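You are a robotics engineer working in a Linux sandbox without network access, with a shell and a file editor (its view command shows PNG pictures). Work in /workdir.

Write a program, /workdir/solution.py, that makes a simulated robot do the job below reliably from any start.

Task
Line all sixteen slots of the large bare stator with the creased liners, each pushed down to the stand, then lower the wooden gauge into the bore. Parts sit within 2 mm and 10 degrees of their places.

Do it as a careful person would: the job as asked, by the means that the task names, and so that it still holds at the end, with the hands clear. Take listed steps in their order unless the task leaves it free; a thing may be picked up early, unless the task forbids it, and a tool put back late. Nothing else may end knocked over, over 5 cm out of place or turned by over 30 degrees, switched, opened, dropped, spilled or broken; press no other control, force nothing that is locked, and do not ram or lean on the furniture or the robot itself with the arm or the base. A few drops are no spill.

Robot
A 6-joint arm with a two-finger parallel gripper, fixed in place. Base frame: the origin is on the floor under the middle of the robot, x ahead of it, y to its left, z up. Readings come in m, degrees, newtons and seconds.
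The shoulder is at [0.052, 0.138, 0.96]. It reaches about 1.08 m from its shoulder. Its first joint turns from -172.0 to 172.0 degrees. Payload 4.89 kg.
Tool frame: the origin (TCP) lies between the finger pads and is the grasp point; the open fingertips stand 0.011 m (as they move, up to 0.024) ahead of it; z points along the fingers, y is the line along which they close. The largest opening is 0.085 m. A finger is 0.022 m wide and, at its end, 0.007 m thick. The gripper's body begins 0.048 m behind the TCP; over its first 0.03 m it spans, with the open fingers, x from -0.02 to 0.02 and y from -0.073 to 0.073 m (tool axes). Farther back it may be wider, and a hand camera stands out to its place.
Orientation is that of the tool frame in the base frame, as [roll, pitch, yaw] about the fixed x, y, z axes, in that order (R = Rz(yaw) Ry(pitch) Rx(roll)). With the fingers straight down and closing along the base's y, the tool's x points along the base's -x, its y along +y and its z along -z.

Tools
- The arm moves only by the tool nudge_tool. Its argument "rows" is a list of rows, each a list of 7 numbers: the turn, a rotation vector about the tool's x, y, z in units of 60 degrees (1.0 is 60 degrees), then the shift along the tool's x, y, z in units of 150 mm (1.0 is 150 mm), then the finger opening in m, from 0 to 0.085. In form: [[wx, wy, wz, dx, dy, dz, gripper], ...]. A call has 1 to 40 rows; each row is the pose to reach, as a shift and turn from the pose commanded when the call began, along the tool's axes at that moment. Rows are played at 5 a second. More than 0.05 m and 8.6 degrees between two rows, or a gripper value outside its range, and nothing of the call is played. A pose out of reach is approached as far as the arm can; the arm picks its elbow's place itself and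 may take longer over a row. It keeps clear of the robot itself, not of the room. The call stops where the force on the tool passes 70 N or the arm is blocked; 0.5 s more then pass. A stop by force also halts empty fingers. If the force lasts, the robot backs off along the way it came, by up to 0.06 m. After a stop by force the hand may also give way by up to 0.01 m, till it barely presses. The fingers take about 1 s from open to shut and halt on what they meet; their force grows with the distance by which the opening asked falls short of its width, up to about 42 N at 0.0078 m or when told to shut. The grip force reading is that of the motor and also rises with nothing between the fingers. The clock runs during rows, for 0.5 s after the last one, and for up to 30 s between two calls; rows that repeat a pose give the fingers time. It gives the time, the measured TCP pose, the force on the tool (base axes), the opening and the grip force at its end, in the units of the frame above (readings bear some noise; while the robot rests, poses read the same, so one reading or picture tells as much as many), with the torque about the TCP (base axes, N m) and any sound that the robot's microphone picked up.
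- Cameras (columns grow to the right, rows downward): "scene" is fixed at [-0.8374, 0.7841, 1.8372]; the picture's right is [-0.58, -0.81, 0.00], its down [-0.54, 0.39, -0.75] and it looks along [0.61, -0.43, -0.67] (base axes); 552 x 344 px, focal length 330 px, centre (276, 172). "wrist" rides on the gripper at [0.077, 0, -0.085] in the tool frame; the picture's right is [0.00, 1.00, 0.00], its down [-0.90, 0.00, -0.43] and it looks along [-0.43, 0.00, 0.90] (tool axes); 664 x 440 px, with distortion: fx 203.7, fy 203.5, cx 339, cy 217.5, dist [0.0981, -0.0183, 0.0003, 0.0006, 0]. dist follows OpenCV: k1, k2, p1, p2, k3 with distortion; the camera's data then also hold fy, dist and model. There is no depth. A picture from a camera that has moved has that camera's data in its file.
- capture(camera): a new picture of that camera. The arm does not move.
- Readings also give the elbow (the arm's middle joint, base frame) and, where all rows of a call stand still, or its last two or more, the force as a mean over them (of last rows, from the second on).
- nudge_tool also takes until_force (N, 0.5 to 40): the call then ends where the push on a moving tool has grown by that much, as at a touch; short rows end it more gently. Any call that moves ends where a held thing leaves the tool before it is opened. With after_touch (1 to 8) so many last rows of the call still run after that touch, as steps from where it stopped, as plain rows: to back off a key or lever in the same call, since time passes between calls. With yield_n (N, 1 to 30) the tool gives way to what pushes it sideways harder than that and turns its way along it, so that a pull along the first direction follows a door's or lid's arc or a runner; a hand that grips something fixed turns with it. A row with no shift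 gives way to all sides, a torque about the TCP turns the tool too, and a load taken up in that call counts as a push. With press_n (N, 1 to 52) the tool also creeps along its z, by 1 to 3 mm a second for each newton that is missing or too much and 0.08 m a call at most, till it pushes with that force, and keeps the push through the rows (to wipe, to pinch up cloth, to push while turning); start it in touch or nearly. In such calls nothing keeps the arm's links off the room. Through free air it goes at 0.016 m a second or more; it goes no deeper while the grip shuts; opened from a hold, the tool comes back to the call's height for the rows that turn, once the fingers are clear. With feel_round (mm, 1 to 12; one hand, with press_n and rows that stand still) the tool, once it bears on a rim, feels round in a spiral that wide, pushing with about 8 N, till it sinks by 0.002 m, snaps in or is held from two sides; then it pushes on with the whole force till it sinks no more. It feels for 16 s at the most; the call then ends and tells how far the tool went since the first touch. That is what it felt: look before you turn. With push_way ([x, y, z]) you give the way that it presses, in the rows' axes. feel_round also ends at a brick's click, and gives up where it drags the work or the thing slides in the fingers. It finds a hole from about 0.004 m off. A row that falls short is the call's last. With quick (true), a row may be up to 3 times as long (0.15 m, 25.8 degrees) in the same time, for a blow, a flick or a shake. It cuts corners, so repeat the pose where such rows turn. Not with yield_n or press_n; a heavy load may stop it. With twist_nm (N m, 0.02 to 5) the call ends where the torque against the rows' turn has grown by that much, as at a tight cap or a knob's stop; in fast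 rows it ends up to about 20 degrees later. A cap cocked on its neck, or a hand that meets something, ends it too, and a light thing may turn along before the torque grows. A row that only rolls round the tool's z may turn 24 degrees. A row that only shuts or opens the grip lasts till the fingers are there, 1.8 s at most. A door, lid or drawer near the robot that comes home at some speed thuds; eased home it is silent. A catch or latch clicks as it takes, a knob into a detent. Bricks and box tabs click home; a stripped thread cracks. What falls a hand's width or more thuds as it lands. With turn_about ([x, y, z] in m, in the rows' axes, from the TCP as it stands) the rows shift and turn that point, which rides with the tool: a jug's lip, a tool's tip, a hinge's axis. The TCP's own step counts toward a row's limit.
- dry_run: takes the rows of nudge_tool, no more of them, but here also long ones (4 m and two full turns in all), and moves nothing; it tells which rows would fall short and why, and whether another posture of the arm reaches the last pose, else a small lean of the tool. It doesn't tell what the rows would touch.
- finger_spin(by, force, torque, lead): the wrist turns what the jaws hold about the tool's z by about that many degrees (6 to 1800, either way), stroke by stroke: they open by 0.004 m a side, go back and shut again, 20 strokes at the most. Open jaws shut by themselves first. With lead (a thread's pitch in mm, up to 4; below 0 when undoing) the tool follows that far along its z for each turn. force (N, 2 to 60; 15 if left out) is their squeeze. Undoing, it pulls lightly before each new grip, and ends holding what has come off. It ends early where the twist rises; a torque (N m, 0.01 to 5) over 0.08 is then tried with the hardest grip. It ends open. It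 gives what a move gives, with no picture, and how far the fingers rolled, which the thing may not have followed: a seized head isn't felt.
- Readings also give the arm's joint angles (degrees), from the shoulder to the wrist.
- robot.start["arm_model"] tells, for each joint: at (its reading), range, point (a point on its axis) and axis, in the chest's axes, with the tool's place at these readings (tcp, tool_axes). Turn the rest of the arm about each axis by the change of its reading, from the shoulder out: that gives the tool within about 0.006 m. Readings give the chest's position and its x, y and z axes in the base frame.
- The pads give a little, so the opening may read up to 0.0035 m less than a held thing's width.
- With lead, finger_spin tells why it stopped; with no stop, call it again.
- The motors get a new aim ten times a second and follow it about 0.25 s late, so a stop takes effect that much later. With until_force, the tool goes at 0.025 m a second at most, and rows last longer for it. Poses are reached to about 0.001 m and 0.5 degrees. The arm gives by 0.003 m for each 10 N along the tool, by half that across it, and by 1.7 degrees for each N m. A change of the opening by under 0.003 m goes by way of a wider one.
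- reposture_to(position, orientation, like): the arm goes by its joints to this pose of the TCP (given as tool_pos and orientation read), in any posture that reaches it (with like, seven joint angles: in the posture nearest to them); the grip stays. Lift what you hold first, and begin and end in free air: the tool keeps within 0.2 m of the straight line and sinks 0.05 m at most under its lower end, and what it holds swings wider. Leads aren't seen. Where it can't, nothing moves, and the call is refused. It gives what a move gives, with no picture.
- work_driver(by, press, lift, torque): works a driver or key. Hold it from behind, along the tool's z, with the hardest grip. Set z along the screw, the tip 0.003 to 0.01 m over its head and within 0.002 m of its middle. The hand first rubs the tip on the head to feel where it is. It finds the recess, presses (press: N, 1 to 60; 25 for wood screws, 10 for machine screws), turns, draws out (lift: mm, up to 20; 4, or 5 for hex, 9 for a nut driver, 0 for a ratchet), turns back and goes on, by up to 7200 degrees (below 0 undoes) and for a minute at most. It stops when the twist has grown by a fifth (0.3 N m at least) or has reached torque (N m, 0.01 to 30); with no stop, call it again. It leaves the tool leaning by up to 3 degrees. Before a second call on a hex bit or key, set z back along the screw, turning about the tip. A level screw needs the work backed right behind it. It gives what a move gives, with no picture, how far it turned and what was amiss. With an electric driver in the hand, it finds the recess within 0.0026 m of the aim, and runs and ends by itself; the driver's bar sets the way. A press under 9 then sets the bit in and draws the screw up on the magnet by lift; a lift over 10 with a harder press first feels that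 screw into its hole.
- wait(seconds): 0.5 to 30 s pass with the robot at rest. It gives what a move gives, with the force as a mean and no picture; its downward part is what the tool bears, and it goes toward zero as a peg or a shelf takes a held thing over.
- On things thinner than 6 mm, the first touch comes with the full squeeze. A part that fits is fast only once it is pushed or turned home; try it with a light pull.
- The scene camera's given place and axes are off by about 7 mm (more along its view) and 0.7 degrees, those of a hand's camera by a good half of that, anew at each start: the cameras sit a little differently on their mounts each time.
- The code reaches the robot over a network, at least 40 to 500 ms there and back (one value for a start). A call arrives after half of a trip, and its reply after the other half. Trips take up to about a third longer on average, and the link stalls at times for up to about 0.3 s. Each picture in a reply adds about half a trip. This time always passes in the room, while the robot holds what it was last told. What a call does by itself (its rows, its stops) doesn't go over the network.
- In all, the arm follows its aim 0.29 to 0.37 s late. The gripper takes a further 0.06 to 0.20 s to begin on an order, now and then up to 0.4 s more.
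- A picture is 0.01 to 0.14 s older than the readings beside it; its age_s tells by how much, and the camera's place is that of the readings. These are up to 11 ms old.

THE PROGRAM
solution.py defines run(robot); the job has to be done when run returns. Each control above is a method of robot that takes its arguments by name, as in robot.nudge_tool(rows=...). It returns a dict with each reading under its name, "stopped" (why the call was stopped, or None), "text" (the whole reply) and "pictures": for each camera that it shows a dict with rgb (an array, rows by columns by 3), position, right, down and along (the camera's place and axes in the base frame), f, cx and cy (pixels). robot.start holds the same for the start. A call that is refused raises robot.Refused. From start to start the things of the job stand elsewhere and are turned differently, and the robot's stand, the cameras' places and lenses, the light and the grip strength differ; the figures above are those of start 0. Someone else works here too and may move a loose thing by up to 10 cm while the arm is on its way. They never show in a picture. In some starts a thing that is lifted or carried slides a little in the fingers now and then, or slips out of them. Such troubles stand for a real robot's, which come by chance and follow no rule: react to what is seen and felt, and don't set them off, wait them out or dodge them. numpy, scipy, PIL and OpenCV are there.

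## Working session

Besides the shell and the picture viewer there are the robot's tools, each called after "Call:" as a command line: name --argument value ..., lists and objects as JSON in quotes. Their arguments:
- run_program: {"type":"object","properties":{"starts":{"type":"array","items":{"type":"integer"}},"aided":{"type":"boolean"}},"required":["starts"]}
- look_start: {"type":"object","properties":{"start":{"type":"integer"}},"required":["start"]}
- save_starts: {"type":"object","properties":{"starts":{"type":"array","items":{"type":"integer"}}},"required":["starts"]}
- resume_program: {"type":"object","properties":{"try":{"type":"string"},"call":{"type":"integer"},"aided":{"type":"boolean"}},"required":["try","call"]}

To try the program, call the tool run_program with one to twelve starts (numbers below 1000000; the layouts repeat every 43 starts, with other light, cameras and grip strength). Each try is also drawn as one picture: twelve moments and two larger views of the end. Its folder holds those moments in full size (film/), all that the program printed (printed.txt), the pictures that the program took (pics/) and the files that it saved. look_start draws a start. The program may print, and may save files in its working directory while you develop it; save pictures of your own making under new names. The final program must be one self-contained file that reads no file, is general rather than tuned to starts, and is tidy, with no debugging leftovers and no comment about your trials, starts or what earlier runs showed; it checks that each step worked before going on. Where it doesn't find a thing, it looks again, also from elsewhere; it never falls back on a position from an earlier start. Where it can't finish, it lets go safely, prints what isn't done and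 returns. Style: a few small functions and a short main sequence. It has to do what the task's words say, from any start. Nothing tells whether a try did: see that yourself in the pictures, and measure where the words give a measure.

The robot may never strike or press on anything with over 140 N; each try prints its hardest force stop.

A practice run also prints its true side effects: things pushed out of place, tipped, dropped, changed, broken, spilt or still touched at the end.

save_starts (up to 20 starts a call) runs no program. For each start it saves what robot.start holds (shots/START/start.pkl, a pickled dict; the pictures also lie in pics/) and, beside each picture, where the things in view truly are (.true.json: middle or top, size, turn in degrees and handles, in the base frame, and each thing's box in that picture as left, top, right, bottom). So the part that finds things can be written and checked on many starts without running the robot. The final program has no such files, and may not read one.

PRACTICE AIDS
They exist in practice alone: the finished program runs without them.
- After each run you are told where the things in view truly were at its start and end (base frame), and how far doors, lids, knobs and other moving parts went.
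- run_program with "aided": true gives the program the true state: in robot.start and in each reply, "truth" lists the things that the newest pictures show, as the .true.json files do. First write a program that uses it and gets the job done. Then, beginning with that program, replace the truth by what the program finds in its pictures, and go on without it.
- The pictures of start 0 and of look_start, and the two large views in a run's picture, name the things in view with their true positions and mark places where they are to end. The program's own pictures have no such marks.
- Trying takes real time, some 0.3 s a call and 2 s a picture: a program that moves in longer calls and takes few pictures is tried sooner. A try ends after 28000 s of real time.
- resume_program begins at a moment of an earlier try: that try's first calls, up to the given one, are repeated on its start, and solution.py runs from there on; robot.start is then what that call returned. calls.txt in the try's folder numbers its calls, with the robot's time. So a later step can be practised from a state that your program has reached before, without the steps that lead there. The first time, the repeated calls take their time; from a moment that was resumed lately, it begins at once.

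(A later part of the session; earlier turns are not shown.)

View /workdir/runs/015_start26/film.png

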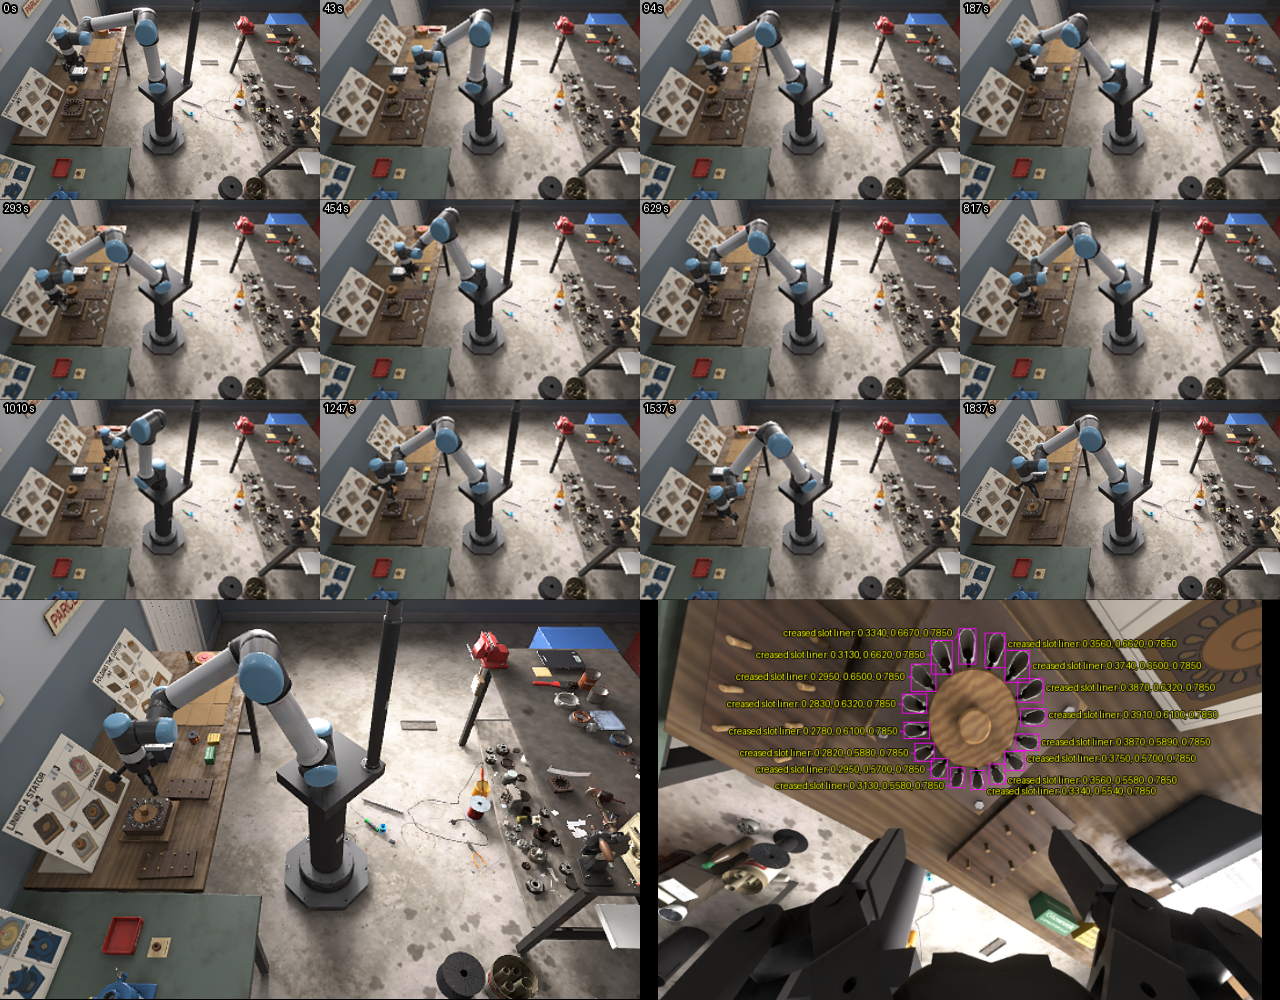

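```bash
cd /workdir && ls && ls runs | tail -20 && wc -l src/*.py dev/*.py && cat src/a_base.py
```

```text
dev
pics
runs
shots
solution.py
src
start0
009_start32
010_start32
011_start32
012_start0
012_start26
013_start0
013_start1
013_start11
013_start12
013_start18
013_start2
013_start21
013_start26
013_start28
013_start35
013_start41
013_start5
014_start27
015_start21
015_start26
   296 src/a_base.py
    85 src/b_stator.py
    90 src/c_map.py
   127 src/d_liner.py
   130 src/e_bench.py
    97 src/f_plan.py
   176 src/g_act.py
    55 src/h_gauge.py
    41 src/i_main.py
    36 dev/base.py
    74 dev/calib0.py
    23 dev/det1.py
    16 dev/det2.py
    22 dev/det3.py
    33 dev/exp_head.py
    13 dev/hand1.py
    15 dev/hand2.py
    42 dev/hand3.py
    14 dev/hand4.py
    24 dev/kin.py
   104 dev/lfit.py
    41 dev/logger.py
    19 dev/map1.py
     5 dev/mk.py
   234 dev/old_act.py
    32 dev/ring.py
    21 dev/sec1.py
    58 dev/sec2.py
    11 dev/show.py
    17 dev/sim1.py
    15 dev/sim2.py
    16 dev/slot1.py
    24 dev/st1.py
    41 dev/st2.py
    20 dev/topview.py
    18 dev/tri.py
    28 dev/util.py
  2113 total
"""Line the sixteen slots of the stator, then lower the gauge into its bore.

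Poses are 4 x 4 matrices in the base frame. The frame of a liner has z along its length
and x from its slit to its round back; that of the stator lies in the middle of its top
face, with x pointing away from the robot.
"""
from collections import namedtuple
from contextlib import suppress
from itertools import islice

import cv2
import numpy as np
from scipy import ndimage
from scipy.optimize import least_squares
from scipy.signal import fftconvolve
from scipy.spatial import cKDTree
from scipy.spatial.transform import Rotation

MM, DEG = 0.001, np.pi / 180
UP = np.array([0.0, 0.0, 1.0])
SHOULDER = np.array([0.06, 0.0, 0.96])
CAMERA_X = 0.077
OPEN = 0.085
STATOR_HEIGHT, STACK_HEIGHT = 0.061, 0.041
CELL = 0.002
ROUNDS = 5
RNG = np.random.default_rng(0)


class Lost(Exception):
    """A thing is not where it was thought to be; the bench has to be looked over again."""


class Unfinished(Exception):
    """The job cannot be carried on."""


# ---------------------------------------------------------------- geometry

def unit(v):
    return v / np.linalg.norm(v, axis=-1, keepdims=True)


def frame(position, axes=np.eye(3)):
    pose = np.zeros(np.broadcast_shapes(np.shape(position)[:-1], np.shape(axes)[:-2]) + (4, 4))
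    pose[..., :3, :3], pose[..., :3, 3], pose[..., 3, 3] = axes, position, 1
    return pose


def offset(steps):
    """Poses from rows of a shift and a rotation vector."""
    steps = np.asarray(steps, float)
    return frame(steps[..., :3], Rotation.from_rotvec(steps[..., 3:]).as_matrix())


def shift(x=0.0, y=0.0, z=0.0):
    return frame(np.stack(np.broadcast_arrays(x, y, z), -1))


def raised(pose, height):
    return shift(z=height) @ pose


def turn(axis, angle):
    return offset(np.multiply.outer(angle, np.eye(6)[3 + "xyz".index(axis)]))


def apply(pose, points):
    return points @ np.swapaxes(pose[..., :3, :3], -1, -2) + pose[..., None, :3, 3]


def grid(*axes):
    """Every combination of the values, one in a row."""
    return np.stack(np.meshgrid(*axes, indexing="ij"), -1).reshape(-1, len(axes))


def mirrored(half_mm):
    half = np.array(half_mm) * MM
    return np.r_[half, half[-2::-1] * [1, -1]]


inv = np.linalg.inv
DOWN = turn("x", np.pi)


# ---------------------------------------------------------------- arm

def wrist(position, along):
    """The arm's two wrist centres, the normal of its plane and how far it is stretched."""
    outer = position - 0.242 * along
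    x, y, _ = np.moveaxis(outer - SHOULDER, -1, 0)
    swing = np.arctan2(y, x) - np.arcsin(np.minimum(0.134 / np.hypot(x, y), 1))
    side = np.stack([-np.sin(swing), np.cos(swing), 0 * swing], -1)
    inner = outer - 0.1 * unit(np.cross(along, side))
    return outer, inner, side, np.linalg.norm(inner - 0.134 * side - SHOULDER, axis=-1)


def rolled(position, along, roll):
    """The tool pose that points along a direction with the last joint at an angle."""
    outer, inner, _, _ = wrist(position, along)
    zero = unit(inner - outer)
    return frame(position, np.stack([zero, np.cross(along, zero), along], -1)) @ turn("z", roll)


def roll_of(tools):
    relative = inv(rolled(tools[..., :3, 3], tools[..., :3, 2], 0.0)) @ tools
    return np.arctan2(relative[..., 1, 0], relative[..., 0, 0])


def in_reach(tools):
    _, _, side, stretch = wrist(tools[..., :3, 3], tools[..., :3, 2])
    singular = np.abs((side * tools[..., :3, 2]).sum(-1)) > 0.93
    return (stretch > 0.25) & (stretch < 0.81) & (np.abs(roll_of(tools)) < 168 * DEG) & ~singular


def pulled_in(tool):
    """The nearest pose toward the robot that the arm reaches."""
    inward = unit((SHOULDER - tool[:3, 3]) * [1, 1, 0])
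    while wrist(tool[:3, 3], tool[:3, 2])[3] > 0.80:
        tool = frame(0.005 * inward) @ tool
    return rolled(tool[:3, 3], tool[:3, 2], np.clip(roll_of(tool), -165 * DEG, 165 * DEG))


def path(start, goal, step):
    """Poses along a straight line, on which the last joint stays within its range."""
    ends = [np.r_[p[:3, 3], p[:3, 2], roll_of(p)] for p in (start, goal)]
    count = max(1, int(np.ceil(np.linalg.norm(goal[:3, 3] - start[:3, 3]) / step)))
    while True:
        line = np.linspace(*ends, count + 1)
        poses = rolled(line[:, :3], unit(line[:, 3:6]), line[:, 6])
        turns = Rotation.from_matrix((inv(poses[:-1]) @ poses[1:])[:, :3, :3]).magnitude()
        if turns.max() < 8.3 * DEG:
            return poses[1:]
        count += 1


def pose_in(reply):
    axes = Rotation.from_euler("xyz", reply["orientation"], degrees=True).as_matrix()
    return frame(np.array(reply["tool_pos"]), axes)


class Arm:
    """Moves the tool to poses in the base frame and takes the hand camera's pictures."""

    def __init__(self, robot):
        self.robot, self.reply = robot, robot.start
        self.aim, self.samples = self.pose, 1
        self.opening = OPEN
        self.mount = np.zeros(6)

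    @property
    def pose(self):
        return pose_in(self.reply)

    @property
    def width(self):
        return self.reply["gripper_width"]

    def move(self, goal=None, opening=None, step=0.045, rest=1, **guards):
        """Go straight to a pose; tells whether the tool got there without a stop."""
        self.opening = self.opening if opening is None else opening
        poses = list(path(self.aim, self.aim if goal is None else goal, step))
        poses += poses[-1:] * rest
        while poses:
            part, poses = np.array(poses[:20]), poses[20:]
            steps = inv(self.aim) @ part
            turns = Rotation.from_matrix(steps[:, :3, :3]).as_rotvec(degrees=True)
            rows = np.c_[turns / 60, steps[:, :3, 3] / 0.15, np.full(len(part), self.opening)]
            self.reply = self.robot.nudge_tool(rows=rows.tolist(), **guards)
            error = inv(part[-1]) @ self.pose
            error = np.r_[error[:3, 3], Rotation.from_matrix(error[:3, :3]).as_rotvec()]
            if self.reply["stopped"] or np.abs(error / np.repeat([5 * MM, 3 * DEG], 3)).max() > 1:
                self.aim, self.samples = self.pose, 1
                if "left the tool" in (self.reply["stopped"] or ""):
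                    raise Lost("something slipped out of the fingers")
                return False
            # A stop leaves the commanded pose uncertain; the readings since then settle it.
            self.samples += 1
            self.aim = part[-1] @ offset(error / self.samples * (not guards))
        return True

    def look(self):
        return View(self.robot.capture(camera="wrist")["pictures"]["wrist"], self.mount)


# ---------------------------------------------------------------- pictures

class View:
    """A picture, its camera and its edges."""

    def __init__(self, picture, mount=np.zeros(6)):
        self.picture, self.rgb = picture, picture["rgb"]
        u, _, v = np.linalg.svd(np.c_[picture["right"], picture["down"], picture["along"]])
        self.nominal = frame(np.array(picture["position"]), u @ v)
        self.pose = self.nominal @ offset(mount)
        r, g, b = cv2.split(np.sqrt(self.rgb.astype(np.float32) + 4))
        grey = (r + g + b) / 3
        self.edges = cv2.merge([cv2.Sobel(channel, -1, *way, scale=1 / 8)
                                for channel in (grey, 2 * (r - b)) for way in ((1, 0), (0, 1))])
        self.bends = cv2.merge([cv2.Sobel(grey, -1, *way, scale=-1 / 5) for way in ((2, 0), (1, 1), (0, 2))])

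    def lens(self, points):
        """Pixels of points given in the camera's frame."""
        c = self.picture
        k1, k2, p1, p2 = map(float, c.get("dist", np.zeros(4))[:4])
        depth = np.maximum(points[..., 2], MM)
        x, y = points[..., 0] / depth, points[..., 1] / depth
        r2 = np.minimum(x * x + y * y, 4)
        gain = 1 + r2 * (k1 + k2 * r2) + 2 * (p1 * y + p2 * x)
        return np.stack([c["f"] * (x * gain + p2 * r2) + c["cx"],
                         c.get("fy", c["f"]) * (y * gain + p1 * r2) + c["cy"]], -1)

    def pixels(self, points):
        return self.lens((points - self.pose[:3, 3]) @ self.pose[:3, :3])

    def sample(self, image, points):
        return cv2.remap(image, self.pixels(points).astype(np.float32), None, cv2.INTER_LINEAR)


def past_fingers(points):
    """Whether the hand camera sees points, given in its frame, past the open gripper."""
    depth = np.maximum(points[..., 2], MM)
    x, y = np.abs(points[..., 0]) / depth, points[..., 1] / depth
    skyline = np.interp(x, [0.28, 0.29, 0.5, 0.75, 1.1, 1.5], [0.66, 0.08, 0.08, 0.42, 0.48, 0.95])
    return (x < 1.4) & (y > -0.92) & (y < skyline)


class Outline:
    """The edges of a thing, in its own frame. Those of a thin thing may also show as bright lines."""

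    def __init__(self, segments, spacing, thin=False):
        points, steps, self.index, self.thin = [], [], [], thin
        for index, (a, b) in enumerate(segments):
            count = int(np.ceil(np.linalg.norm(b - a) / spacing))
            points += [a + (b - a) * (k + 0.5) / count for k in range(count)]
            steps += [(b - a) / count] * count
            self.index += [index] * count
        self.points, self.ends = np.float32(points), np.float32(points) + np.float32(steps)

    def seen_from(self, eyes):
        return np.ones((len(eyes), len(self.points)), bool)

    def match(self, views, poses, held=False):
        """For each pose, how well the outline lies on edges of the pictures, from 0 to 1."""
        total, length = 0, 1e-6
        for view in views:
            local = np.float32(inv(view.pose) @ poses)
            axes, places = local[:, :3, :3], local[:, :3, 3:]
            seen = self.seen_from(-(axes * places).sum(1))
            used = seen.any(0)
            points, ends = (np.swapaxes(axes @ p[used].T + places, 1, 2) for p in (self.points, self.ends))
            pixels = view.lens(points)
            way = view.lens(ends) - pixels
            size = np.hypot(way[..., 0], way[..., 1]) + 1e-6
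            wx, wy = way[..., 0] / size, way[..., 1] / size
            ax, ay, bx, by = cv2.split(cv2.remap(view.edges, pixels, None, cv2.INTER_CUBIC))
            across = (ax * wy - ay * wx) ** 2 + (bx * wy - by * wx) ** 2
            along = (ax * wx + ay * wy) ** 2 + (bx * wx + by * wy) ** 2
            if self.thin:
                xx, xy, yy = cv2.split(cv2.remap(view.bends, pixels, None, cv2.INTER_CUBIC))
                across += np.maximum(xx * wy * wy - 2 * xy * wx * wy + yy * wx * wx, 0) ** 2
            edge = np.maximum(np.sqrt(across) - 0.5 * np.sqrt(along), 0)
            weight = size * (seen[:, used] & (held or past_fingers(points.mean(0))))
            total, length = total + (weight * edge / (edge + 0.6)).sum(1), length + weight.sum(1)
        return total / length


def search(score, spread, start=0.0, prior=0.003, count=300, rounds=12):
    """The best six numbers within a spread, by the cross-entropy method, and their score."""
    spread = np.asarray(spread, float)
    mean, cover = np.zeros(6), np.eye(6)
    for k in range(rounds):
        steps = RNG.multivariate_normal(mean, cover, count * (1 if k else 3), method="eigh") * (spread > 0)
        merit = score(start + steps * spread) - prior * (steps ** 2).sum(1)
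        best = steps[np.argsort(-merit)[:count // 10]]
        mean, cover = best.mean(0), 0.3 * cover + 0.7 * np.cov(best.T)
    return start + mean * spread, float(score((start + mean * spread)[None])[0])


def fit(outline, views, guess, mm, degrees, held=False, **options):
    """The pose near a guess in which an outline matches the pictures best, and its score."""
    step, score = search(lambda steps: outline.match(views, guess @ offset(steps), held),
                         np.r_[np.multiply(mm, MM), np.multiply(degrees, DEG)], **options)
    return guess @ offset(step), score


def chain(corners, z=0.0):
    corners = np.c_[corners, np.full(len(corners), z)]
    return list(zip(corners[:-1], corners[1:]))


def arc(radius, start, stop, count):
    angles = np.linspace(start, stop, count + 1)
    return radius * np.c_[np.cos(angles), np.sin(angles)]
```

```bash
cd /workdir && cat src/g_act.py src/h_gauge.py src/i_main.py dev/logger.py
```

```text
# ---------------------------------------------------------------- handling liners

def look_closer(arm, bench, pick):
    """The liner's pose from two close pictures."""
    views, tool = [], pick.liner @ inv(pick.grip)
    for pose in (bench.viewpoint(pick.liner[:3, 3], 0.085, roll_of(tool)), raised(tool, 0.06)):
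        travel(arm, bench, pose, OPEN)
        views.append(arm.look())
    tilt = 0 if abs(pick.liner[2, 2]) > 0.9999 else 3
    liner, score = fit(LINER, views, pick.liner, [1.2, 1.2, 1.5], [tilt, tilt, 5])
    log("closer", score, inv(pick.liner) @ liner)
    if score < 0.55:
        raise Lost("a liner is no longer where it was")
    return liner


def pinched(grips):
    """The same grips with the liner midway between the pads."""
    return shift(y=-np.where(np.abs(grips[..., 1, 2]) > 0.7, grips[..., 1, 3], across_pads(grips)[0])) @ grips


def pick_up(arm, bench, pick):
    """Grip a liner and lift it; gives its pose in the tool's frame."""
    liner = look_closer(arm, bench, pick)
    tool = liner @ inv(pick.grip)
    arm.move(raised(tool, 0.03), pick.width + 2 * SLACK, rest=2)
    if not arm.move(raised(tool, -MM), step=3 * MM, rest=2, until_force=3):
        log("  touch", (arm.pose[2, 3] - tool[2, 3]) * 1000)
        if arm.pose[2, 3] - tool[2, 3] > 3 * MM:
            raise Lost("the fingers came down on something")
        arm.move(raised(arm.aim, MM + drawn_back(pick.width + 2 * SLACK) - drawn_back(pick.width)))
    grip = pinched(inv(arm.pose) @ liner)
    arm.move(opening=0.0, rest=2)
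    log("pick", (inv(tool) @ arm.pose)[:3, 3] * 1000, "width", arm.width * 1000, pick.width * 1000, arm.reply["gripper_force"])
    if abs(arm.width - pick.width) > 7 * MM or not arm.move(raised(arm.aim, 0.03), step=0.015):
        raise Lost("a grip on a liner failed")
    return grip


def in_hand(arm, grip, sure=2 * MM):
    """See where the held liner has slid to. One picture tells little of its depth, which is known so surely."""
    if arm.width < 6 * MM:
        raise Lost("a liner slipped out of the fingers")
    view, tool, pads = arm.look(), arm.pose, shift(z=0.015)

    def slid(steps):
        turned = pinched(grip @ turn("z", steps[..., 5]))
        return pads @ offset(steps * [1, 1, 1, 1, 1, 0]) @ inv(pads) @ turned

    def score(steps):
        grips = slid(steps)
        doubts = np.c_[steps[:, 1:] / [0.5 * MM, sure, DEG, 2 * DEG, 3 * DEG],
                       (across_pads(grips)[1] - arm.width) / (0.4 * MM)]
        return LINER.match([view], tool @ grips, held=True) - 0.003 * np.minimum(doubts ** 2, 25).sum(1)

    starts = grid(np.arange(-14, 15) * MM, [0], np.arange(-1, 4) * 1.5 * sure, [0], [-0.07, 0, 0.07], np.arange(-4, 5) / 6)
    step, merit = max((search(score, [MM, 0.4 * MM, sure / 2, 0.7 * DEG, 2 * DEG, 4 * DEG], start, 0.001, 150, 10)
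                       for start in starts[np.argsort(-score(starts))[:4]]), key=lambda found: found[1])
    log("in hand", merit, step[:3] * 1000, step[3:] / DEG, "w", arm.width * 1000, slid(step))
    return slid(step)


def carry(arm, bench, grip, liner):
    """Bring the held liner to a pose; gives its pose in the tool's frame on arrival."""
    travel(arm, bench, liner @ inv(grip), load=apply(grip, LINER_BODY[::25]))
    return in_hand(arm, grip) if arm.width < 0.03 else grip


def insert(arm, bench, grip, slot):
    """Lower the held liner into a slot; tells whether it went in, and its pose in the tool's frame."""
    mouth = raised(slot, STACK_HEIGHT)
    grip = carry(arm, bench, grip, raised(mouth, 0.025))
    for miss in (0, 0, 1.3, -1.3, 2.6, -2.6):
        tool = mouth @ inv(grip) @ shift(miss * MM)
        depth = min(0.022, apply(tool, FINGERS)[:, 2].min() - bench.stator[2, 3] - 0.012)
        if not in_reach(tool) or depth < 0.008:
            break
        if arm.move(raised(tool, 0.005), step=5 * MM, until_force=4):
            arm.move(raised(tool, -depth), step=2 * MM, until_force=5)
        sunk = tool[2, 3] - arm.pose[2, 3]
        log("  insert", miss, (inv(mouth) @ arm.pose @ grip @ [0, 0, -HALF_LENGTH, 1] + [0, 0, HALF_LENGTH, 0])[:3] * 1000, depth * 1000, arm.reply["contact_force"])
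        if sunk > min(0.012, depth - 2 * MM):
            return True, grip
        arm.move(raised(tool, 0.022 - min(sunk, 0)), step=0.01)
        # The height at which it met the stator's face tells how deep it lies in the fingers.
        grip = in_hand(arm, inv(tool) @ raised(tool @ grip, sunk + MM), sure=MM)
    return False, grip


def push_home(arm, bench, index):
    """Press a liner down with shut fingers till its top is felt at the seated height."""
    top, rise = bench.slots[index, :3, 3] + HALF_LENGTH * UP, bench.rises[index]
    tool = frame(top, arm.aim[:3, :3] if arm.aim[2, 2] < -0.85 else rolled(top, -UP, 0.0)[:3, :3])
    tool = tool @ shift(0.008 * np.clip(-20 * tool[2, 0], -1, 1), 0, -TIP)
    if np.linalg.norm((arm.aim - tool)[:2, 3]) > 0.03:
        travel(arm, bench, raised(tool, rise + 0.012), 0.0)
    arm.move(raised(tool, rise + 0.008), 0.0, rest=3)
    for force in (6, 20):
        touched = not arm.move(raised(tool, -0.004 - force * 0.3 * MM), step=2.5 * MM, until_force=force)
        bench.rises[index] = max(0, arm.pose[2, 3] - tool[2, 3])
        log("  push", touched, (arm.pose[2, 3] - tool[2, 3]) * 1000)
        if bench.rises[index] < 2 * MM:
            break
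    arm.move(raised(arm.aim, 0.025))
    if not touched:
        raise Lost("a liner was not felt in its slot")


def put_down(arm, bench, grip, width, attitudes):
    """Put the held liner on a free spot; gives its pose there."""
    spot = choose_spot(bench, grip, width, attitudes)
    if spot is None:
        raise Lost("there is no free spot for a liner")
    tool = spot @ inv(carry(arm, bench, grip, raised(spot, 0.03)))
    if arm.move(raised(tool, 0.008), step=5 * MM, until_force=3):
        arm.move(raised(tool, -0.012), step=1.5 * MM, until_force=2)
    log("  put", (arm.pose[2, 3] - tool[2, 3]) * 1000, spot, "tool", tool, roll_of(tool) / DEG)
    arm.move(opening=width + 0.014, rest=3)
    arm.move(raised(arm.aim, 0.04), step=0.01)
    views = []
    for ahead in (0, 0.06):
        travel(arm, bench, bench.viewpoint(spot[:3, 3], 0.085, 0, ahead), OPEN)
        views.append(arm.look())
    liner, score = fit_liner(views, spot, [3, 3, 2], 0 if is_upright(spot) else 4)
    log("  stood", score, inv(spot) @ liner)
    if score < 0.62:
        raise Lost("a liner did not stay as it was put")
    return liner


def line_slots(arm, bench):
    """Put the loose liners into the empty slots and push each one home."""
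    for _ in range(60):
        if not bench.empty.any():
            return
        job = next_job(bench)
        if job is None:
            break
        pick, attitudes, liner = job
        log("job", pick.liner, "cost", pick.cost, "kind", None if attitudes is None else len(attitudes), "tool", pick.liner @ inv(pick.grip))
        grip = pick_up(arm, bench, pick)
        bench.liners = [other for other in bench.liners if other is not liner]
        index, inside = choose_slot(bench, pick.grip), False
        if attitudes is None:
            inside, grip = insert(arm, bench, grip, bench.slots[index])
        if inside:
            bench.rises[index] = (arm.pose @ grip)[2, 3] - bench.slots[index, 2, 3]
            arm.move(opening=pick.width + 0.01, rest=2)
            arm.move(raised(arm.aim, 0.025))
            push_home(arm, bench, index)
            log("LINED", index, (~bench.empty).sum())
        else:
            bench.liners.append(put_down(arm, bench, grip, pick.width, STANDING if attitudes is None else attitudes))
    raise Lost(f"{bench.empty.sum()} slots are still empty")


def views_around(arm, bench, point, height):
    views = []
    for roll in (-150, -50, 50, 150):
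        travel(arm, bench, bench.viewpoint(point, height, roll * DEG, ahead=0.02), OPEN)
        views.append(arm.look())
    return views


def check_slots(arm, bench):
    """See that all sixteen liners are down on the stand, and push those that are not."""
    for _ in range(3):
        bench.rises = slot_rises(views_around(arm, bench, bench.stator[:3, 3], 0.07), bench.stator)
        log("CHECK", bench.rises * 1000)
        if (bench.rises < 1.8 * MM).all():
            return
        for index in np.flatnonzero(bench.rises >= 1.8 * MM):
            push_home(arm, bench, index)
    raise Lost("not all liners are down on the stand")


# ---------------------------------------------------------------- gauge

GAUGE = Outline(chain(arc(0.0435, 0, 2 * np.pi, 48), 0.0425) + chain(arc(0.0135, 0, 2 * np.pi, 24), 0.0723), 0.01)
MISSES = [(0, 0), (0, 0), (1, 0), (-1, 0), (0, 1), (0, -1), (1, 1), (-1, -1), (1, -1), (-1, 1)]


def find_gauge(arm, bench):
    """The gauge shows as a round plateau; its frame lies in the middle of its foot."""
    plateau = np.abs(bench.relief.opened(0.06) - bench.level - 0.045) < 0.006
    fits = [fit(GAUGE, nearest_views(bench.views, top), frame(np.r_[top[:2], bench.level]), [3, 3, 0], [0, 0, 0])
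            for top, _ in bench.relief.blobs(plateau) if nearest_views(bench.views, top)]
    gauge, score = max(fits, key=lambda found: found[1], default=(None, 0))
    log("gauge", gauge, score)
    if score > 0.4:
        gauge, score = fit(GAUGE, views_around(arm, bench, gauge[:3, 3], 0.135), gauge, [1.5, 1.5, 0], [0, 0, 0])
    log("gauge closer", gauge, score)
    if score < 0.4:
        raise Lost("the gauge was not found")
    return gauge


def set_gauge(arm, bench):
    """Lift the gauge by its handle and lower it into the bore, down to the stand."""
    gauge, floor = find_gauge(arm, bench), raised(bench.stator, -STACK_HEIGHT)
    ways = [rolled(gauge[:3, 3] + 0.075 * UP, -UP, 0.0) @ shift(z=TIP) @ turn("y", lean * DEG) @ shift(z=-TIP)
            for lean in (0, -8, -16, -24)]
    tool = next((way for way in ways if in_reach(raised(way, 0.09))), ways[-1])
    travel(arm, bench, raised(tool, 0.035), 0.045)
    arm.move(tool, step=4 * MM, rest=2, until_force=4)
    grip = inv(arm.pose) @ gauge
    grip[1, 3] = 0
    arm.move(opening=0.0, rest=3)
    log("gauge grip", arm.width, grip)
    if not 0.02 < arm.width < 0.031:
        raise Lost("the grip on the gauge failed")
    floor[:3, :3] = (rolled(floor[:3, 3], -UP, 0.0) @ inv(rolled(gauge[:3, 3], -UP, 0.0)) @ gauge)[:3, :3]
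    foot = np.c_[arc(0.044, 0, 2 * np.pi, 24), np.zeros(25)]
    travel(arm, bench, raised(floor, 0.06) @ inv(grip), load=apply(grip, foot))
    view = arm.look()
    seen, score = fit(GAUGE, [view], arm.pose @ grip, [1, 1, 1], [1, 1, 0], held=True)
    log("gauge in hand", score, inv(arm.pose @ grip) @ seen)
    for miss in MISSES:
        tool = floor @ shift(*np.multiply(miss, 1.2 * MM)) @ inv(grip)
        arm.move(raised(tool, 0.046), step=4 * MM, until_force=6)
        arm.move(raised(tool, -0.005), step=2 * MM, until_force=10)
        log("  gauge insert", (inv(floor) @ arm.pose @ grip)[:3, 3] * 1000, arm.reply["contact_force"])
        if arm.pose[2, 3] - tool[2, 3] < 2.5 * MM:
            arm.move(opening=0.045, rest=3)
            arm.move(raised(arm.aim, 0.05))
            views_around(arm, bench, bench.stator[:3, 3], 0.115)
            return
        arm.move(raised(tool, 0.047), step=5 * MM)
    raise Unfinished("the gauge did not go into the bore")


# ---------------------------------------------------------------- the job

def let_go(arm):
    """Set down whatever is held, open the fingers and lift the hand clear."""
    if arm.opening == 0 and arm.width > 5 * MM:
        with suppress(Lost):
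            arm.move(raised(arm.aim, -0.15), step=3 * MM, until_force=3)
    arm.move(opening=min(OPEN, max(arm.opening, arm.width + 0.01)), rest=2)
    clear = raised(arm.aim, max(0, 0.92 - arm.aim[2, 3]))
    arm.move(clear if in_reach(clear) else pulled_in(clear), step=0.02)


def work(arm, stator):
    """Go as far as the job goes from one survey of the bench."""
    bench = Bench(survey(arm, stator), stator)
    log("SURVEY", len(bench.liners), (~bench.empty).sum())
    line_slots(arm, bench)
    check_slots(arm, bench)
    set_gauge(arm, bench)


def run(robot):
    arm = Arm(robot)
    TAG[0] = "cal"
    try:
        stator = calibrate(arm, find_stator(arm))
        KEEP.update(stator=stator, mount=arm.mount); log("stator", stator)
        for _ in range(ROUNDS):
            try:
                work(arm, stator)
                break
            except Lost as trouble:
                print(f"Looking again: {trouble}.")
                log("LOST", trouble)
                let_go(arm)
        else:
            raise Unfinished("too many rounds")
        print("All sixteen slots are lined and the gauge is in the bore.")
    except (Unfinished, robot.Refused) as trouble:
        print(f"Not done: {trouble}.")
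    let_go(arm)

# ==== dev harness
import pickle, time
np.set_printoptions(precision=2, suppress=True, linewidth=220)
LOG, TAG = [], [""]
_f = [None]
def _fmt(v):
    if isinstance(v, np.ndarray) and v.shape == (4, 4):
        return "<%s z%s x%s>" % ((v[:3, 3] * 1000).round(1), v[:3, 2].round(3), v[:3, 0].round(2))
    if isinstance(v, (float, np.floating)): return "%.3f" % v
    if isinstance(v, (list, tuple)): return "[" + " ".join(_fmt(k) for k in v) + "]"
    return str(v)
CALLS = [0]
def log(*a):
    if _f[0] is None: _f[0] = open("log.txt", "w")
    _f[0].write("c%d p%d " % (CALLS[0], len(LOG)) + " ".join(_fmt(v) for v in a) + "\n"); _f[0].flush()
class Spy:
    def __init__(s, robot): s.r = robot; s.start = robot.start; s.Refused = robot.Refused; s.last = robot.start
    def capture(s, camera):
        CALLS[0] += 1
        r = s.r.capture(camera=camera)
        if camera == "wrist":
            p = dict(r["pictures"]["wrist"]); p["png"] = cv2.imencode(".png", p.pop("rgb"))[1]
            LOG.append(dict(picture=p, truth=r.get("truth"), tag=TAG[0], call=CALLS[0], last={k: v for k, v in s.last.items() if k not in ("pictures", "truth")}))
        return r
    def __getattr__(s, name):
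        def call(**kw):
            CALLS[0] += 1
            s.last = r = getattr(s.r, name)(**kw)
            if (r["stopped"] and "as much as was asked" not in r["stopped"]) or "out of reach" in r["text"] or "sound" in r["text"]: log("  reply:", r["stopped"], "|", [l for l in r["text"].split("\n") if "reach" in l or "sound" in l])
            return r
        return call
KEEP = {}
_run = run
def run(robot):
    t = time.process_time()
    try: _run(Spy(robot))
    finally:
        log("cpu", time.process_time() - t)
        pickle.dump(dict(log=LOG, **KEEP), open("log.pkl", "wb"))
LYING_FIRST = False
```

```bash
cd /workdir && cat src/b_stator.py src/c_map.py src/d_liner.py
```

```text
# ---------------------------------------------------------------- stator

SLOT = mirrored([(48.2, 5.2), (59.4, 7.15), (63.0, 6.19), (65.6, 3.58), (66.55, 0)])
TOOTH = chain(SLOT) + chain(arc(0.044, 4 * DEG, 18.5 * DEG, 2))
SLOT_TURNS = turn("z", np.arange(16) * np.pi / 8)
STATOR = Outline([apply(t, np.array(edge)) for t in SLOT_TURNS for edge in TOOTH], 6 * MM)
STACK = Outline(chain(arc(0.075 * np.sqrt(2), np.pi / 4, 2.25 * np.pi, 4)), 5 * MM)


def find_ring(view, middle, reach, step):
    """The strongest ring of sixteen marks at the stator's height: pose and score."""
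    axis = np.arange(-reach, reach, step)
    grid = np.dstack([*np.meshgrid(axis, axis), np.zeros((len(axis),) * 2)]) + middle
    image = np.log(view.sample(cv2.cvtColor(view.rgb, cv2.COLOR_RGB2GRAY), grid).astype(np.float32) + 10)
    image -= cv2.GaussianBlur(image, (0, 0), 0.008 / step)
    x, y = np.meshgrid(*[np.arange(-int(0.075 / step), int(0.075 / step) + 1) * step] * 2)
    ring = np.exp(-0.5 * ((np.hypot(x, y) - 0.059) / 0.005) ** 2)
    ring /= ring.sum()
    wave = fftconvolve(image, ring * np.exp(16j * np.arctan2(y, x)), "same")
    score = np.abs(wave) / np.sqrt(fftconvolve(image ** 2, ring, "same") + 1e-3)
    best = np.unravel_index(score.argmax(), score.shape)
    return frame(grid[best]) @ turn("z", np.angle(-wave[best]) / 16), score[best]


def over(point, height, roll=0.0, lean=0.0, ahead=0.0):
    """The pose, within reach, from which the camera looks down on a point."""
    tool = rolled(point + height * UP, -UP, roll)
    return pulled_in(tool @ turn("y", lean) @ shift(x=ahead - CAMERA_X))


def find_stator(arm):
    """Find the ring of slots in the scene picture, or else by sweeping round with the hand."""
    level = np.array([*SHOULDER[:2], 0.80])
    scene = View(arm.robot.capture(camera="scene")["pictures"]["scene"])
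    guesses = [find_ring(scene, level, 1.0, 3 * MM)[0][:3, 3]]
    guesses += [level + [*xy, 0] for xy in arc(0.7, -100 * DEG, 120 * DEG, 11)]
    for guess in guesses:
        arm.move(over(guess, 0.22, ahead=0.03), OPEN)
        stator, score = find_ring(arm.look(), guess, 0.25, 2 * MM)
        if score > 0.45:
            return stator
    raise Unfinished("the stator was not found")


def squared(views, stator):
    """Turn the stator's frame by whole slots till it lies along the sides of the stack."""
    outward = (stator[:3, 3] - SHOULDER) * [1, 1, 0]
    ways = stator @ SLOT_TURNS
    ways = ways[np.argsort(ways[:, :3, 0] @ outward)[-4:]]
    return ways[STACK.match(views, ways).argmax()]


def calibrate(arm, stator):
    """Look at the stator from all round; solve for its pose and for the camera's mount."""
    views = []
    for roll, lean, height in [(0, 0, 0.10), (-75, 20, 0.07), (-150, 0, 0.07), (-150, -20, 0.10), (-75, -20, 0.10),
                               (0, -20, 0.07), (0, 20, 0.07), (75, 0, 0.07), (150, 20, 0.10), (150, -20, 0.07)]:
        arm.move(over(stator[:3, 3], height, roll * DEG, lean * DEG, ahead=0.03))
        views.append(arm.look())
    marks = np.c_[arc(0.055, 0, 1.5 * np.pi, 3), np.zeros(4)]
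    rings = [max((find_ring(view, stator[:3, 3] + z * UP, 0.11, 2 * MM) for z in (-0.008, 0, 0.008)),
                 key=lambda found: found[1])[0] for view in views]
    sightings = [frame(ring[:3, 3], stator[:3, :3]) for ring in rings]
    for spread in (1.5, 0.6, 0.3):
        fits = [fit(STATOR, [view], seen, [spread, spread, 2 * spread], [spread] * 3)
                for view, seen in zip(views, sightings)]
        pixels = [view.pixels(apply(seen, marks)) for view, (seen, _) in zip(views, fits)]

        def errors(x):
            points = apply(stator @ offset([*x[6:9], 0, 0, x[9]]), marks)
            misses = [view.lens(apply(inv(view.nominal @ offset(x[:6])), points)) - target
                      for view, target in zip(views, pixels)]
            return np.r_[np.ravel(misses), x[:3] / 0.03, x[3:6] / 0.05]

        solved = least_squares(errors, np.r_[arm.mount, np.zeros(4)], loss="soft_l1", f_scale=0.2, x_scale=0.01)
        arm.mount, stator = solved.x[:6], stator @ offset([*solved.x[6:9], 0, 0, solved.x[9]])
        for view in views:
            view.pose = view.nominal @ offset(arm.mount)
        sightings = [stator] * len(views)
        log("calibrate", spread, np.median(np.abs(solved.fun)), arm.mount * 1000, stator[:3, 3] * 1000, [f[1] for f in fits])
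    if np.median(np.abs(solved.fun)) > 0.5:
        raise Unfinished("the views of the stator do not agree")
    return squared(views, stator)


# ---------------------------------------------------------------- map of the bench

class DepthMap:
    """Depths that stereo finds between two neighbouring views."""
    FOCAL, HALF = 230, np.array([380, 280])

    def __init__(self, left, right, level):
        self.eye, base = left.pose[:3, 3], right.pose[:3, 3] - left.pose[:3, 3]
        x, y = unit(base), unit(np.cross(-UP, base))
        self.axes = np.c_[x, y, np.cross(x, y)]
        column, row = np.meshgrid(*[np.arange(2 * half) for half in self.HALF])
        rays = np.dstack([(np.dstack([column, row]) - self.HALF) / self.FOCAL, np.ones(row.shape)]) @ self.axes.T
        images = [view.sample(np.uint8(np.sqrt(view.rgb * 255.0)), view.pose[:3, 3] + rays) for view in (left, right)]
        clear = [past_fingers(rays @ view.pose[:3, :3]) for view in (left, right)]
        scale, height = self.FOCAL * np.linalg.norm(base), self.eye[2] - level
        least = int(scale / (height + 0.03))
        count = 16 * int(np.ceil((scale / (height - 0.11) - least) / 16))
        matcher = cv2.StereoSGBM_create(least, count, 3, P1=216, P2=1300, disp12MaxDiff=1, preFilterCap=31,
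                                        uniquenessRatio=10, speckleWindowSize=30, speckleRange=1,
                                        mode=cv2.STEREO_SGBM_MODE_HH)
        disparity = np.maximum(matcher.compute(*images) / 16, 1)
        partner = np.maximum(column - disparity.astype(int), 0)
        good = (disparity > least) & clear[0] & np.take_along_axis(clear[1], partner, 1)
        self.depth = np.float32(np.where(good, scale / disparity, np.nan))
        self.points = np.float32(self.eye + rays[good] * self.depth[good, None])
        self.image = images[0]

    def probe(self, points):
        """How far behind each point the surface seen lies, and its colour."""
        local = (points - self.eye) @ self.axes
        pixels = np.rint(local[:, :2] / local[:, 2:] * self.FOCAL).astype(int) + self.HALF
        column, row = np.clip(pixels, 0, 2 * self.HALF - 1).T
        return self.depth[row, column] - local[:, 2], self.image[row, column]


def surface_points(views, level):
    """Points on which several depth maps agree, and whether each is paler than the wood."""
    maps = [DepthMap(a, b, level) for a, b in zip(views, views[1:])
            if 0.02 < np.linalg.norm(a.pose[:3, 3] - b.pose[:3, 3]) < 0.08]
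    cells = np.concatenate([np.int32(np.rint(m.points[m.points[:, 2] > level - 4 * MM] / CELL)) for m in maps])
    _, first, counts = np.unique(cells @ [1 << 24, 1 << 12, 1], return_index=True, return_counts=True)
    points = cells[first[counts > 1]] * CELL
    agree, through, colours = np.zeros(len(points)), np.zeros(len(points)), np.zeros(points.shape)
    for depth_map in maps:
        gap, colour = depth_map.probe(points)
        hit = np.abs(gap) < 2.5 * MM
        agree, through, colours = agree + hit, through + (gap > 4 * MM), colours + hit[:, None] * colour
    good = (agree >= 3) & (agree > through)
    points, colours = points[good], 2 * np.log(colours[good] / agree[good, None] + 8)
    red, _, blue = (colours - np.median(colours[(points[:, 2] < level + 4 * MM)
                                                & (colours[:, 0] > colours[:, 1])], 0)).T
    return points, (blue - red > 0.22) & (blue > 0.4)


def disc(width):
    return cv2.getStructuringElement(cv2.MORPH_ELLIPSE, (round(width / CELL) | 1,) * 2)


class Relief:
    """Heights over a grid of the base's x and y; zero where nothing was seen."""

    def __init__(self, middle, points):
        self.corner = np.rint(middle[:2] / CELL) * CELL - 0.7
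        self.heights = np.zeros((700, 700), np.float32)
        self.add(points)
        self.heights = cv2.medianBlur(self.heights, 3)

    def cells(self, points):
        index = np.clip(np.rint((points[..., :2] - self.corner) / CELL).astype(int), 0, 699)
        return index[..., 0], index[..., 1]

    def add(self, points):
        np.maximum.at(self.heights, self.cells(points), np.float32(points[..., 2]))

    def under(self, points):
        return self.heights[self.cells(points)]

    def blobs(self, mask):
        """The middle, at the top's height, and the area of each patch of a mask."""
        labels, count = ndimage.label(mask)
        for label in range(1, count + 1):
            cells = np.argwhere(labels == label)
            top = np.median(self.heights[tuple(cells.T)])
            yield np.r_[self.corner + cells.mean(0) * CELL, top], len(cells) * CELL ** 2

    def opened(self, width):
        """The heights without whatever is narrower than a width."""
        return cv2.morphologyEx(self.heights, cv2.MORPH_OPEN, disc(width))


# ---------------------------------------------------------------- liners

SECTION = mirrored([(-9.4, 1.85), (-7.65, 4.6), (2.8, 6.45), (6.1, 5.6), (8.5, 3.25), (9.4, 0)])
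NORMALS = unit((np.roll(SECTION, -1, 0) - SECTION)[:, ::-1] * [-1, 1])
HALF_LENGTH = 0.025
SEATED = SLOT_TURNS @ shift(0.0565, 0, HALF_LENGTH - STACK_HEIGHT)


class LinerOutline(Outline):
    """Both rims, and the creases and lips that run between them."""

    def __init__(self):
        creases = [(np.r_[corner, -0.023], np.r_[corner, 0.023]) for corner in SECTION]
        super().__init__(chain(SECTION, HALF_LENGTH) + chain(SECTION, -HALF_LENGTH) + creases, 4 * MM, thin=True)

    def seen_from(self, eyes):
        facing = eyes[:, :2] @ NORMALS.T > (SECTION * NORMALS).sum(1)
        rims = [facing[:, :-1] | (eyes[:, 2:] * end > HALF_LENGTH) for end in (1, -1)]
        creases = facing != np.roll(facing, 1, 1)
        creases[:, [0, -1]] |= facing[:, -1:]
        return np.hstack(rims + [creases])[:, self.index]


LINER = LinerOutline()
RIM = Outline(chain(SECTION, HALF_LENGTH), 3 * MM, thin=True)
LINER_BODY = np.array([[*(scale * corner), z] for scale in (0.25, 0.5, 0.75, 0.95)
                       for corner in np.linspace(SECTION, np.roll(SECTION, 1, 0), 6).reshape(-1, 2)
                       for z in np.linspace(-HALF_LENGTH, HALF_LENGTH, 26)])


def distance_to(liner, points):
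    """Roughly how far points lie outside of a liner."""
    x, y, z = np.abs(apply(inv(liner), points)).T
    return np.maximum(np.hypot(np.maximum(x - 3 * MM, 0), y) - 7 * MM, z - HALF_LENGTH)


def is_upright(liner):
    return abs(liner[2, 2]) > np.cos(8 * DEG)


def nearest_views(views, point, count=6):
    clear = [view for view in views if past_fingers(apply(inv(view.pose), point[None]))[0]]
    return sorted(clear, key=lambda view: np.linalg.norm(view.pose[:3, 3] - point))[:count]


def fit_liner(views, guess, mm, tilt):
    """Fit a liner near a guess, whichever way its slit faces."""
    tries = [fit(LINER, views, guess @ turn("z", angle), mm, [tilt, tilt, 20], count=80, rounds=5)
             for angle in np.arange(6) * np.pi / 3]
    tries = sorted(tries, key=lambda found: -found[1])[:3]
    if tries[0][1] < 0.3:
        return tries[0]
    return max((fit(LINER, views, pose, np.divide(mm, 2), [tilt / 2, tilt / 2, 8], count=120, rounds=8)
                for pose, _ in tries), key=lambda found: found[1])


def slot_rises(views, stator):
    """How far the liner in each slot stands above its seat; NaN where the slot is empty."""
    rises, steps = [], shift(*grid([-0.7, 0, 0.7], [-0.5, 0, 0.5], np.arange(-4, 42, 2)).T * MM)
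    for slot in stator @ SEATED:
        near = nearest_views(views, slot[:3, 3], 8)
        guess = slot @ steps[RIM.match(near, slot @ steps).argmax()]
        rim, score = fit(RIM, near, guess, [0.5, 0.5, 1], [0, 0, 2], count=80, rounds=5)
        rise = rim[2, 3] - slot[2, 3]
        log("  rise", score, rise * 1000) if score < 0.6 or -0.005 < rise < -0.002 or rise > 0.002 else 0
        rises.append(rise if rise > -4 * MM and score > 0.55 else np.nan)
    return np.array(rises)


def standing_liners(views, relief, level):
    """Liners that stand show as narrow peaks of the relief."""
    peaks = (relief.heights - relief.opened(0.03) > 0.012) & (relief.heights > level + 0.04)
    for top, area in relief.blobs(peaks):
        near = nearest_views(views, top)
        if 30 * MM ** 2 < area < 600 * MM ** 2 and near:
            yield fit_liner(near, frame(top - HALF_LENGTH * UP), [2, 2, 2], 0)


def lying_liners(views, points):
    """Liners that lie or lean show as strips of pale points."""
    while len(points):
        tree = cKDTree(points)
        crowd = tree.query_ball_point(points, 0.01, return_length=True)
        seed = points[crowd.argmax()]
        near, seen_in = points[tree.query_ball_point(seed, 0.05)], nearest_views(views, seed)
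        if crowd.max() < 25 or not seen_in:
            return

        def filled(steps):
            x, y, z = np.moveaxis(apply(inv(laid(steps)), near[::2]), -1, 0)
            return np.exp(-((x * x + y * y) / 0.007 ** 2) ** 2 - (z / HALF_LENGTH) ** 8).sum(1) / 150

        def laid(steps):
            return frame(seed) @ turn("z", steps[..., 5]) @ turn("y", np.pi / 2) @ offset(steps * [1, 1, 1, 0, 1, 0])

        strip = laid(max((search(filled, [0.003, 0.005, 0.012, 0, 0.4, 0.4], np.eye(6)[5] * angle, count=100, rounds=8)
                          for angle in np.arange(4) * np.pi / 4), key=lambda found: found[1])[0])
        pose, score = fit_liner(seen_in, shift(z=-3 * MM) @ strip, [2, 2, 3], 5)
        yield pose, score
        points = points[(distance_to(pose, points) > 3 * MM) & (np.linalg.norm(points - seed, axis=1) > 0.01)]


def find_liners(views, points, pale, stator, inserted):
    """The loose liners, of which there are as many as slots without one."""
    level, liners = stator[2, 3] - STATOR_HEIGHT, list(inserted)

    def keep(pose, score, least):
        log("  seen", pose, score) if least - 0.1 < score < least + 0.08 or (score > least and not is_upright(pose)) else 0
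        if score > least and all(distance_to(other, pose[None, :3, 3]) > 0 for other in liners):
            liners.append(pose)

    x, y, _ = apply(inv(stator), points).T
    within = (x < 0.145) & (np.abs(y) < 0.5)
    for pose, score in standing_liners(views, Relief(stator[:3, 3], points[within]), level):
        keep(pose, score, 0.5)
    points = points[within & pale & (points[:, 2] > level + 5 * MM)]
    for liner in liners:
        points = points[distance_to(liner, points) > 3 * MM]
    whites = Relief(stator[:3, 3], points)
    whites.heights = cv2.dilate(whites.opened(0.03), disc(0.03))
    strips = lying_liners(views, points[points[:, 2] > whites.under(points) + 4 * MM])
    for _ in range(16 - len(liners) + 12):
        if len(liners) < 16:
            keep(*next(strips, (None, 0)), 0.62)
    return liners[len(inserted):]
```

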